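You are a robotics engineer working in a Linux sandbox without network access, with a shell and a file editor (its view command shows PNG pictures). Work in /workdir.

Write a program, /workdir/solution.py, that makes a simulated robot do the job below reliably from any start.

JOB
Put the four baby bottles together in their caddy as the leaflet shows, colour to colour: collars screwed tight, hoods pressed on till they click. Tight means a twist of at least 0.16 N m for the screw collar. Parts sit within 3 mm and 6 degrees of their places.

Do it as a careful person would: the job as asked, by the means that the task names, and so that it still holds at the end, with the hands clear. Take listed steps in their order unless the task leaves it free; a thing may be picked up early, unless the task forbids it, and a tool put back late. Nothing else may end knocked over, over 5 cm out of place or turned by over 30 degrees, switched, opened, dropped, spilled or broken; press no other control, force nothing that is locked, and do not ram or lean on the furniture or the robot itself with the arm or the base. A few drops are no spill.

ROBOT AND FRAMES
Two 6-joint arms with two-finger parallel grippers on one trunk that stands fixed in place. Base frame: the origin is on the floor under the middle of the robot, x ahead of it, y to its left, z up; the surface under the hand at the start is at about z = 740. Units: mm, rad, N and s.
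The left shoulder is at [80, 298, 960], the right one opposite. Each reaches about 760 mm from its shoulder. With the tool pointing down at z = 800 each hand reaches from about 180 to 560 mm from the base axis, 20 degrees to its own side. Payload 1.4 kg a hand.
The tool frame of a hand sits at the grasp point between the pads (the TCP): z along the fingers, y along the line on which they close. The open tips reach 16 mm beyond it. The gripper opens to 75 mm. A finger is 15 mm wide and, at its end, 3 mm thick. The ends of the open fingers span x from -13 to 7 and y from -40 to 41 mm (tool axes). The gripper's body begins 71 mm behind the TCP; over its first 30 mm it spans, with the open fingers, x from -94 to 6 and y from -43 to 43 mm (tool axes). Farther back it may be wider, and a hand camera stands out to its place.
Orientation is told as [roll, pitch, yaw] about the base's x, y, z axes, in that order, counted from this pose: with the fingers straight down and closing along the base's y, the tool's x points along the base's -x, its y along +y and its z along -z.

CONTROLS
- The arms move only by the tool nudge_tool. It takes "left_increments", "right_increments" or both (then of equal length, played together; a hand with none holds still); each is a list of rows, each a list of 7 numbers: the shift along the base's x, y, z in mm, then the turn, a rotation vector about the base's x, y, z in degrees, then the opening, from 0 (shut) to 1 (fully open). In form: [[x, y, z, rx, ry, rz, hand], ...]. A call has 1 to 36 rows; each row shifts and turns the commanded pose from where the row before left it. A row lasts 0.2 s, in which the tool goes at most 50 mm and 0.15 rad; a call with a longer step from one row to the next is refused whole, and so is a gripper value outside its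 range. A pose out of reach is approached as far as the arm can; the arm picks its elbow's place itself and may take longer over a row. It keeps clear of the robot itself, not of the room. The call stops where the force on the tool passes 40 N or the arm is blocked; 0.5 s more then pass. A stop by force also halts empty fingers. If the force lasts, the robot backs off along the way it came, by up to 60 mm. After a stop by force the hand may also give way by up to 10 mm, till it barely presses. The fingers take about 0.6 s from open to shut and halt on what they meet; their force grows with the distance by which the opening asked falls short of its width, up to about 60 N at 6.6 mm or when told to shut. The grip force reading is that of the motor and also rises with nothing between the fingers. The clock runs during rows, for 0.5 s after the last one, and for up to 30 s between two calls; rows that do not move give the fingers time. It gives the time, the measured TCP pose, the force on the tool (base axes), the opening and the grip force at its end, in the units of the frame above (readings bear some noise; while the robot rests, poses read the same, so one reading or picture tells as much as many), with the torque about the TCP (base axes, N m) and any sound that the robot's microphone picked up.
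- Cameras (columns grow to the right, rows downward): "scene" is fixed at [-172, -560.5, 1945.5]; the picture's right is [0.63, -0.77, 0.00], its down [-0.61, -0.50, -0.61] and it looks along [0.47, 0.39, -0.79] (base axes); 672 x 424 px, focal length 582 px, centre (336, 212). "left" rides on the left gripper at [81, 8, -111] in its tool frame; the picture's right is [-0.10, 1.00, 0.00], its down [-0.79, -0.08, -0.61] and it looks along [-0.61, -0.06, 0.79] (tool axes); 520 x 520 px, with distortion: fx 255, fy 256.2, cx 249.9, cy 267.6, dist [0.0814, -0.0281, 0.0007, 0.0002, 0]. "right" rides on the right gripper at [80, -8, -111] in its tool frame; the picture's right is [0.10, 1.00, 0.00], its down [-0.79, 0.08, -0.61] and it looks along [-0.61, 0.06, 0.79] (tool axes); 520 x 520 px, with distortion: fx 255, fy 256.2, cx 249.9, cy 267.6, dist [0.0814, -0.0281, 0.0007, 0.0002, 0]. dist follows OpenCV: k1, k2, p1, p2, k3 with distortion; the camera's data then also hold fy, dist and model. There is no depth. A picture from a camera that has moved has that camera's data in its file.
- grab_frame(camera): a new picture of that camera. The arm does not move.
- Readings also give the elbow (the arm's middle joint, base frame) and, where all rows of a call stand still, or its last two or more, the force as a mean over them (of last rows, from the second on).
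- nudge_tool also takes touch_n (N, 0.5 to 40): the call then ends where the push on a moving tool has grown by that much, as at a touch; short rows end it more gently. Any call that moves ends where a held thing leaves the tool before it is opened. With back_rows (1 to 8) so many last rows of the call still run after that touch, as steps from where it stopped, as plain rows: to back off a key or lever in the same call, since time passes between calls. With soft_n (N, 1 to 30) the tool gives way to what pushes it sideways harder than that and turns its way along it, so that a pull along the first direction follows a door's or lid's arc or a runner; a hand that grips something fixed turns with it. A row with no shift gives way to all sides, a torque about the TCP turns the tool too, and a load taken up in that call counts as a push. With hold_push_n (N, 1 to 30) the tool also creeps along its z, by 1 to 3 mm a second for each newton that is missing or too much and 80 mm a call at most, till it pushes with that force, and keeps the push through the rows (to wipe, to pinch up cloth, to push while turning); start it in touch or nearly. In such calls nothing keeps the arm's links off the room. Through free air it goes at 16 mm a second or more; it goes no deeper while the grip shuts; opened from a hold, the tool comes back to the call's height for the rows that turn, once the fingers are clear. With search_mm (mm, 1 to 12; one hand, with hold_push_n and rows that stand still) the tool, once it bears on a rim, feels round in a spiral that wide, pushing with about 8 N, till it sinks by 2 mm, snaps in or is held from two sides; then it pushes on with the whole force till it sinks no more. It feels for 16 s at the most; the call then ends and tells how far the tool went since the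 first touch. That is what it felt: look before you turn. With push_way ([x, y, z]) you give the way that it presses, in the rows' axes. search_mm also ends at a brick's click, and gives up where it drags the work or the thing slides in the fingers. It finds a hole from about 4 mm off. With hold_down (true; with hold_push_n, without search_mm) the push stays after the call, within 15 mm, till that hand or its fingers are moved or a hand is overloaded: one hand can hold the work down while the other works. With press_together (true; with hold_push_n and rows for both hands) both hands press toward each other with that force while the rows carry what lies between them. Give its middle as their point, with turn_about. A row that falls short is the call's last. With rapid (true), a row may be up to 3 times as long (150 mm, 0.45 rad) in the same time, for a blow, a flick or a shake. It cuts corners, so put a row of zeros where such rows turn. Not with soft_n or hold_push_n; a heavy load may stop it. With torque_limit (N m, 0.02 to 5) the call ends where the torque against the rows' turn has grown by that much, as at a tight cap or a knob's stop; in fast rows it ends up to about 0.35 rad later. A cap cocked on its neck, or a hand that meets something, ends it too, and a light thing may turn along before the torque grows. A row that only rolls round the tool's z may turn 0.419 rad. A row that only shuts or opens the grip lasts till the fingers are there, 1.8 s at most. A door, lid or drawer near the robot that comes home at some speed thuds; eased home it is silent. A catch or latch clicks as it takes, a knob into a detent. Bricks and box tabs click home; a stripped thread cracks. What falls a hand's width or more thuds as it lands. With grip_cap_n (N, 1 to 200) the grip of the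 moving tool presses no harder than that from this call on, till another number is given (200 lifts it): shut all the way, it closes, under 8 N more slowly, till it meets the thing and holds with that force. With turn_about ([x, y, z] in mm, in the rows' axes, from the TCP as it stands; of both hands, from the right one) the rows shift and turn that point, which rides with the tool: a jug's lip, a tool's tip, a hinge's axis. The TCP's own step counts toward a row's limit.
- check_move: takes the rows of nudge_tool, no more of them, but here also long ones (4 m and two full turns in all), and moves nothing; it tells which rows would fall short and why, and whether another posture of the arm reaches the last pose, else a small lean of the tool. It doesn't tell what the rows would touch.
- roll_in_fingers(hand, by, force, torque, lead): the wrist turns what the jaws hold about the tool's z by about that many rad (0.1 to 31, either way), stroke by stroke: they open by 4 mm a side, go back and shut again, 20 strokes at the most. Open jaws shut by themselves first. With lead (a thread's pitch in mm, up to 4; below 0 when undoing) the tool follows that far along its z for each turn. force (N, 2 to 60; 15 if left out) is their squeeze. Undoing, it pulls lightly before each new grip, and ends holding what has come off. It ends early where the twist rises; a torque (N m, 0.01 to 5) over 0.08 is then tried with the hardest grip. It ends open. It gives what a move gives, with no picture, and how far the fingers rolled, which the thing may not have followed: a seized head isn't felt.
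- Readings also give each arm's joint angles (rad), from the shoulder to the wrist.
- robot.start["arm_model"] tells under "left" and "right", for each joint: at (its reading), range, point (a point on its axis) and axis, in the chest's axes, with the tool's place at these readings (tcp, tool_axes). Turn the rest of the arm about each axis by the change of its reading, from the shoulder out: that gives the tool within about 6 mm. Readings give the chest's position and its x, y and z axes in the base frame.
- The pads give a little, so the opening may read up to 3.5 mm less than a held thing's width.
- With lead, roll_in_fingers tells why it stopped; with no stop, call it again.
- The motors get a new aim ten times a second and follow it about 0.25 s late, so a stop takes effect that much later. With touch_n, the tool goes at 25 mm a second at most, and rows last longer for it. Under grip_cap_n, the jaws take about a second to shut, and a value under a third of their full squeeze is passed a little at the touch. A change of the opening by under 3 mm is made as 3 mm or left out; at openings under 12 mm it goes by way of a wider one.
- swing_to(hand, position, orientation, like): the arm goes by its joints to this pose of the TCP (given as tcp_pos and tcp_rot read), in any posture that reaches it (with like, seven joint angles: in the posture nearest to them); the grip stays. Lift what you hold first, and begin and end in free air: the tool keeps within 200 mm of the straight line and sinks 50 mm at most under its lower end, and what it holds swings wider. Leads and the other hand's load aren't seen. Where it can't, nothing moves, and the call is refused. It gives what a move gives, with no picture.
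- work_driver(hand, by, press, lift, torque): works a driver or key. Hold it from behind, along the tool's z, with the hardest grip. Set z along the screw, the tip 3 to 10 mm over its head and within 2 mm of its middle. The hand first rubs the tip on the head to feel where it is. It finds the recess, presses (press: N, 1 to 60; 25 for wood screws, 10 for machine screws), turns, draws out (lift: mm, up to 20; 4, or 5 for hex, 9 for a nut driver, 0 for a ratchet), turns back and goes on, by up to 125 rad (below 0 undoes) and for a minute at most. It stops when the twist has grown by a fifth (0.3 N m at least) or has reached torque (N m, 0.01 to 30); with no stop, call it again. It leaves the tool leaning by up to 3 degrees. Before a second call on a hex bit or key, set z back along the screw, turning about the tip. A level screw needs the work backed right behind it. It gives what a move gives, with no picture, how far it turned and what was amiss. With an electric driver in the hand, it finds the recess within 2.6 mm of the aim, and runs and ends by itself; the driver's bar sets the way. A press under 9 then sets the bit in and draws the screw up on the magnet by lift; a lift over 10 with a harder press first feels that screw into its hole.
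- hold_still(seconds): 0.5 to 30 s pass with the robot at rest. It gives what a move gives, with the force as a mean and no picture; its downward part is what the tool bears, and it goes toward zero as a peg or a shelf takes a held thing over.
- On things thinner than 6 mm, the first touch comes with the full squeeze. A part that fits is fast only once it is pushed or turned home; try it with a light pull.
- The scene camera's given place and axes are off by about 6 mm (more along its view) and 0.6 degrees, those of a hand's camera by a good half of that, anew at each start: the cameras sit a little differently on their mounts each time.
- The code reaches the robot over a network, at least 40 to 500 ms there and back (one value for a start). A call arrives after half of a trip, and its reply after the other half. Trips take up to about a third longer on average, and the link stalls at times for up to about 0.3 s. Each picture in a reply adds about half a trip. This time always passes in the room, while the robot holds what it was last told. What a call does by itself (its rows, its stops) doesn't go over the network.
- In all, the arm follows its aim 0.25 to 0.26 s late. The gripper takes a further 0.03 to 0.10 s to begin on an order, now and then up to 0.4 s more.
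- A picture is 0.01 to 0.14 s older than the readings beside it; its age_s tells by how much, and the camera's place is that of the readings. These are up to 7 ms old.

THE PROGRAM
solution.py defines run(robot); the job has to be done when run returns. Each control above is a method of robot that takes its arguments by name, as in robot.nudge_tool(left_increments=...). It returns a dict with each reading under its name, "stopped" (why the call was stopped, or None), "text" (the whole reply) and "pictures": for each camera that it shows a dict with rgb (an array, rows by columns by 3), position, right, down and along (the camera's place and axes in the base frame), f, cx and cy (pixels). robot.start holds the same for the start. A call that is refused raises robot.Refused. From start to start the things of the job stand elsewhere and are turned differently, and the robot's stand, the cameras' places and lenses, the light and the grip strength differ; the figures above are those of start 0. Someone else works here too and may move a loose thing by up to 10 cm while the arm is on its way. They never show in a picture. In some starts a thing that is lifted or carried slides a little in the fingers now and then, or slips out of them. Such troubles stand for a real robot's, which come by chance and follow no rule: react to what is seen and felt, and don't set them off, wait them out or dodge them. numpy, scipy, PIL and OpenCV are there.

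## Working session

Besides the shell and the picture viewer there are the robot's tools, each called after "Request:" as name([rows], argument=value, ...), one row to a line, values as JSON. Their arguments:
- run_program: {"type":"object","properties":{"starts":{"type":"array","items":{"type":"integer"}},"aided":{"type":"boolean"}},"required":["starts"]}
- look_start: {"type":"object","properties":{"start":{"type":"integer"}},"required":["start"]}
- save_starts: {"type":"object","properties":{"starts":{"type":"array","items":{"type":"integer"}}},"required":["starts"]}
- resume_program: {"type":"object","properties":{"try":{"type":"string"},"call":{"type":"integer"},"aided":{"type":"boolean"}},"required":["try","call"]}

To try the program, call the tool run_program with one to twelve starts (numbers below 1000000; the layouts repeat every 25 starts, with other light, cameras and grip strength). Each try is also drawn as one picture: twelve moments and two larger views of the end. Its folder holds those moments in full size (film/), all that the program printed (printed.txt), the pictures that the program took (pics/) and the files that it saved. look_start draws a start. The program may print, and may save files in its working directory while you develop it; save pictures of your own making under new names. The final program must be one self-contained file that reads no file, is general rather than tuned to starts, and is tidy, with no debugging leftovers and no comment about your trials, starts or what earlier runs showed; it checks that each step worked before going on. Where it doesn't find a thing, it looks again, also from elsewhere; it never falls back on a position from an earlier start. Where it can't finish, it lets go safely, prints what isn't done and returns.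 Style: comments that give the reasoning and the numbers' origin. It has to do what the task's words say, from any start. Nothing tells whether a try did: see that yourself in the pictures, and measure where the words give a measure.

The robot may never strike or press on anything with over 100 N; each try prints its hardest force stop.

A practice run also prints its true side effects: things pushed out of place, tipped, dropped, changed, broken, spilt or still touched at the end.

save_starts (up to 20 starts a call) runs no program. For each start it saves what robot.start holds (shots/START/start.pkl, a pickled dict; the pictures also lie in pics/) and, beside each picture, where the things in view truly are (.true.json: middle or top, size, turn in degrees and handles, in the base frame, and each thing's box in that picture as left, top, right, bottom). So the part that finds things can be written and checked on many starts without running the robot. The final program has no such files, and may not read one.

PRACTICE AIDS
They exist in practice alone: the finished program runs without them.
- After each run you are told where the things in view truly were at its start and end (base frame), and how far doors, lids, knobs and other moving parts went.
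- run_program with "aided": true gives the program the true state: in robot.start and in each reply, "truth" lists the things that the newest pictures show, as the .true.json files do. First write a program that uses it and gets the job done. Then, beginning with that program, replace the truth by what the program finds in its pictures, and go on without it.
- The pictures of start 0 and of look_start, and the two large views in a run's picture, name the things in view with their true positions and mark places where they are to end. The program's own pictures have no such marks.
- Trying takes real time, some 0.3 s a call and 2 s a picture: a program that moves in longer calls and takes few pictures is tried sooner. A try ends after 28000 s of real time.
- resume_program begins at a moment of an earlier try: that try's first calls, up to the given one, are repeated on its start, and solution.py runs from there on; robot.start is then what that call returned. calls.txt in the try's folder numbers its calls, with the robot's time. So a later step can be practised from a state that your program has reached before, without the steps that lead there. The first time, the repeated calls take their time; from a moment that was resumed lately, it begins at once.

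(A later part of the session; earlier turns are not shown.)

View /workdir/tmp/a.png

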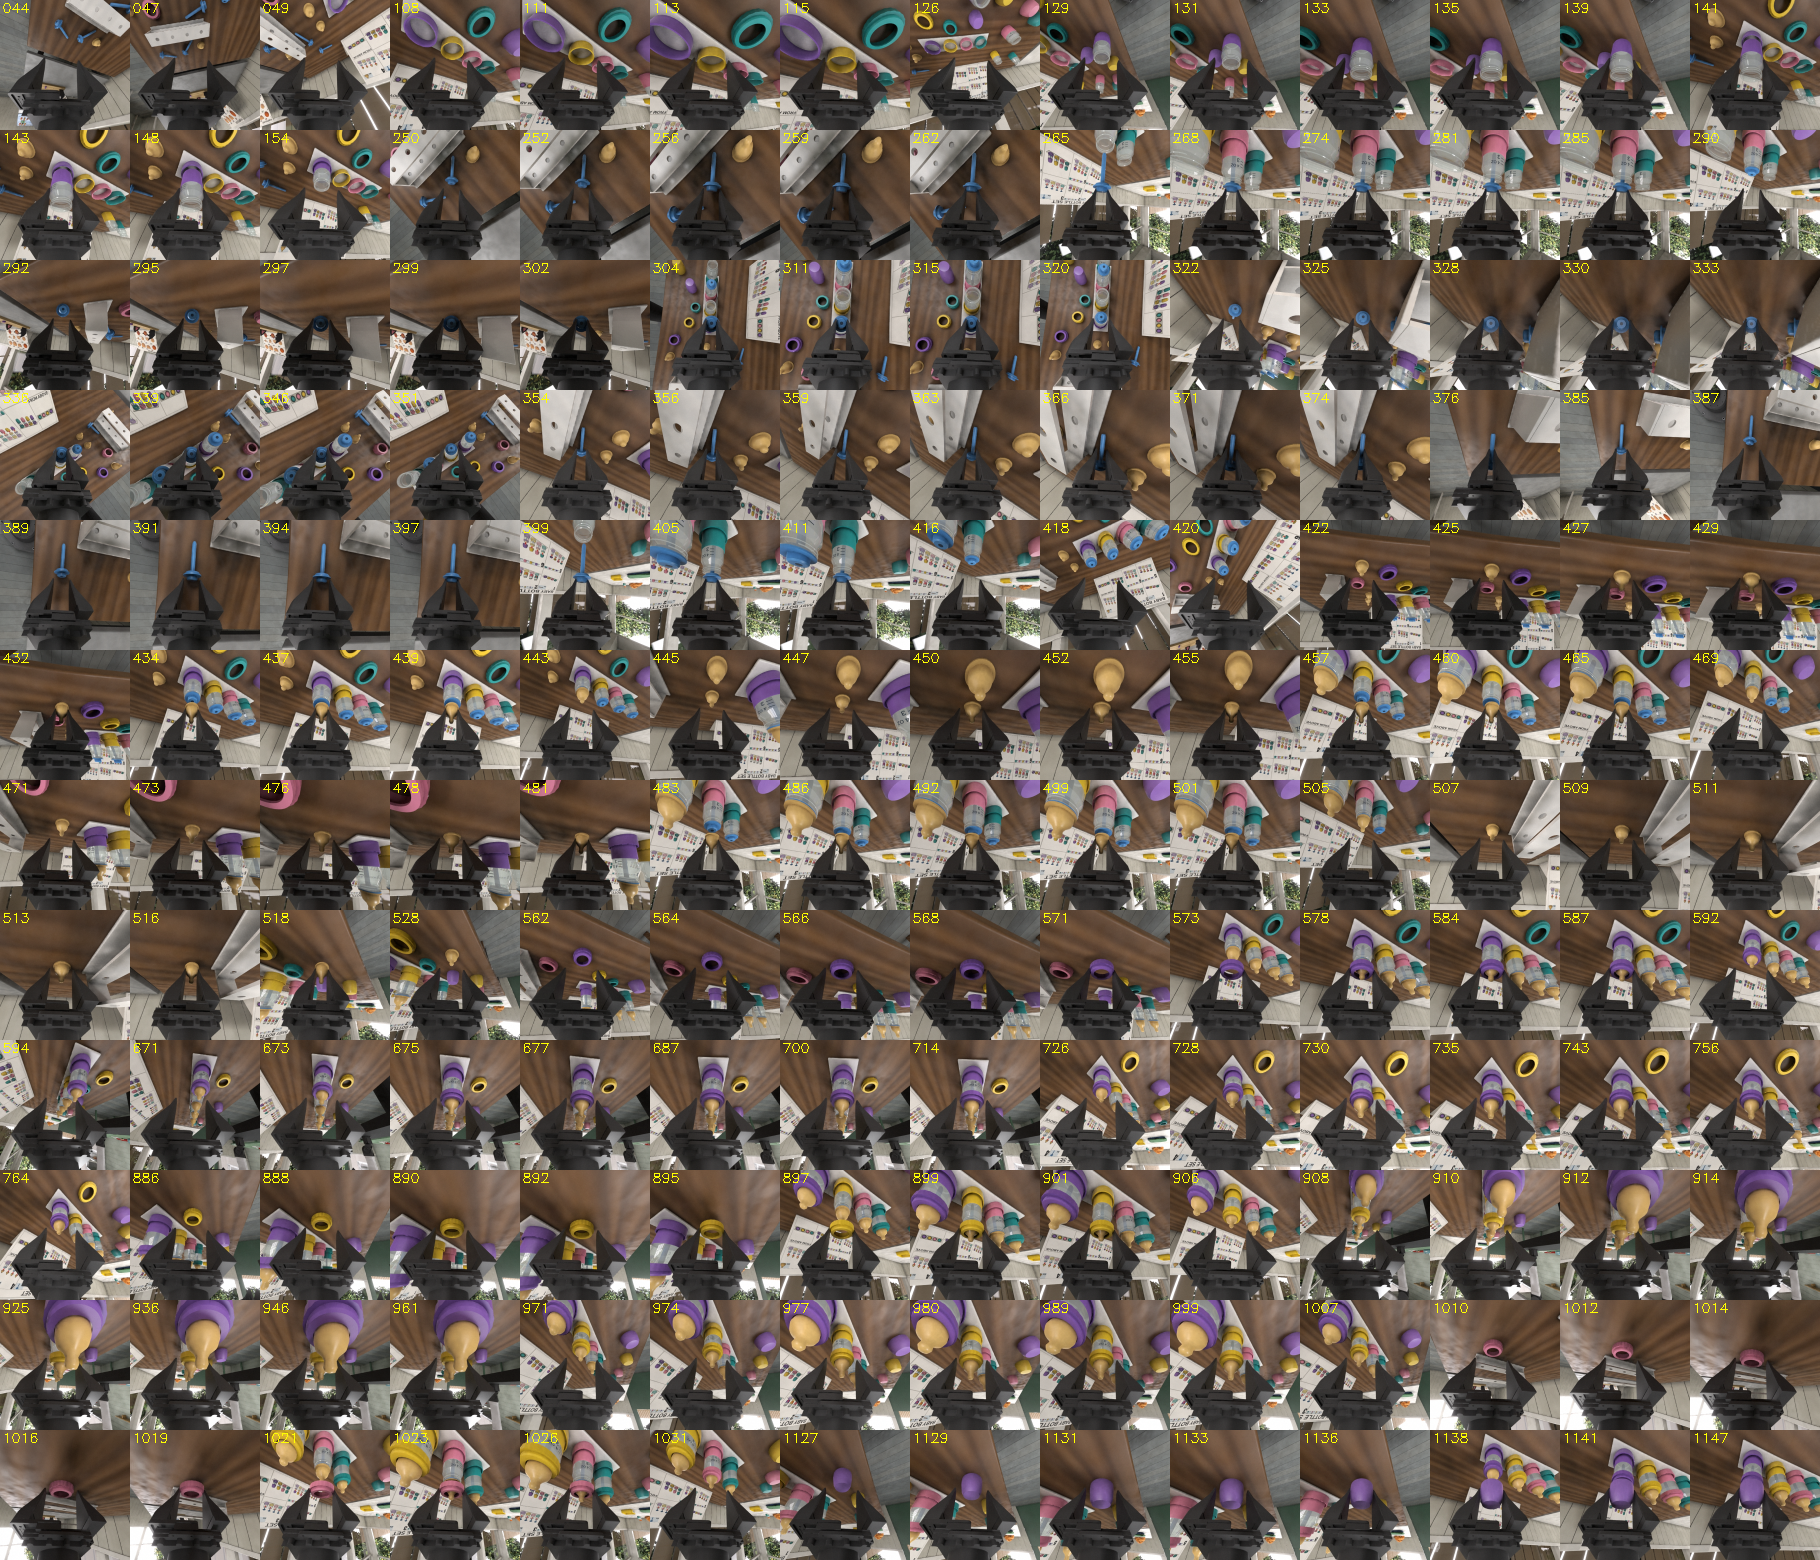

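```bash
cd /workdir && for r in runs/075_start* runs/076_start*; do cmp -s solution.py $r/solution.py && echo "$r same" || echo "$r DIFFERENT"; done; ./py -m py_compile solution.py && echo compiles
```

```text
runs/075_start106 same
runs/075_start107 same
runs/075_start108 same
runs/075_start109 same
runs/075_start110 same
runs/075_start126 same
runs/076_start111 same
runs/076_start112 same
runs/076_start113 same
runs/076_start114 same
runs/076_start115 same
runs/076_start116 same
compiles
```

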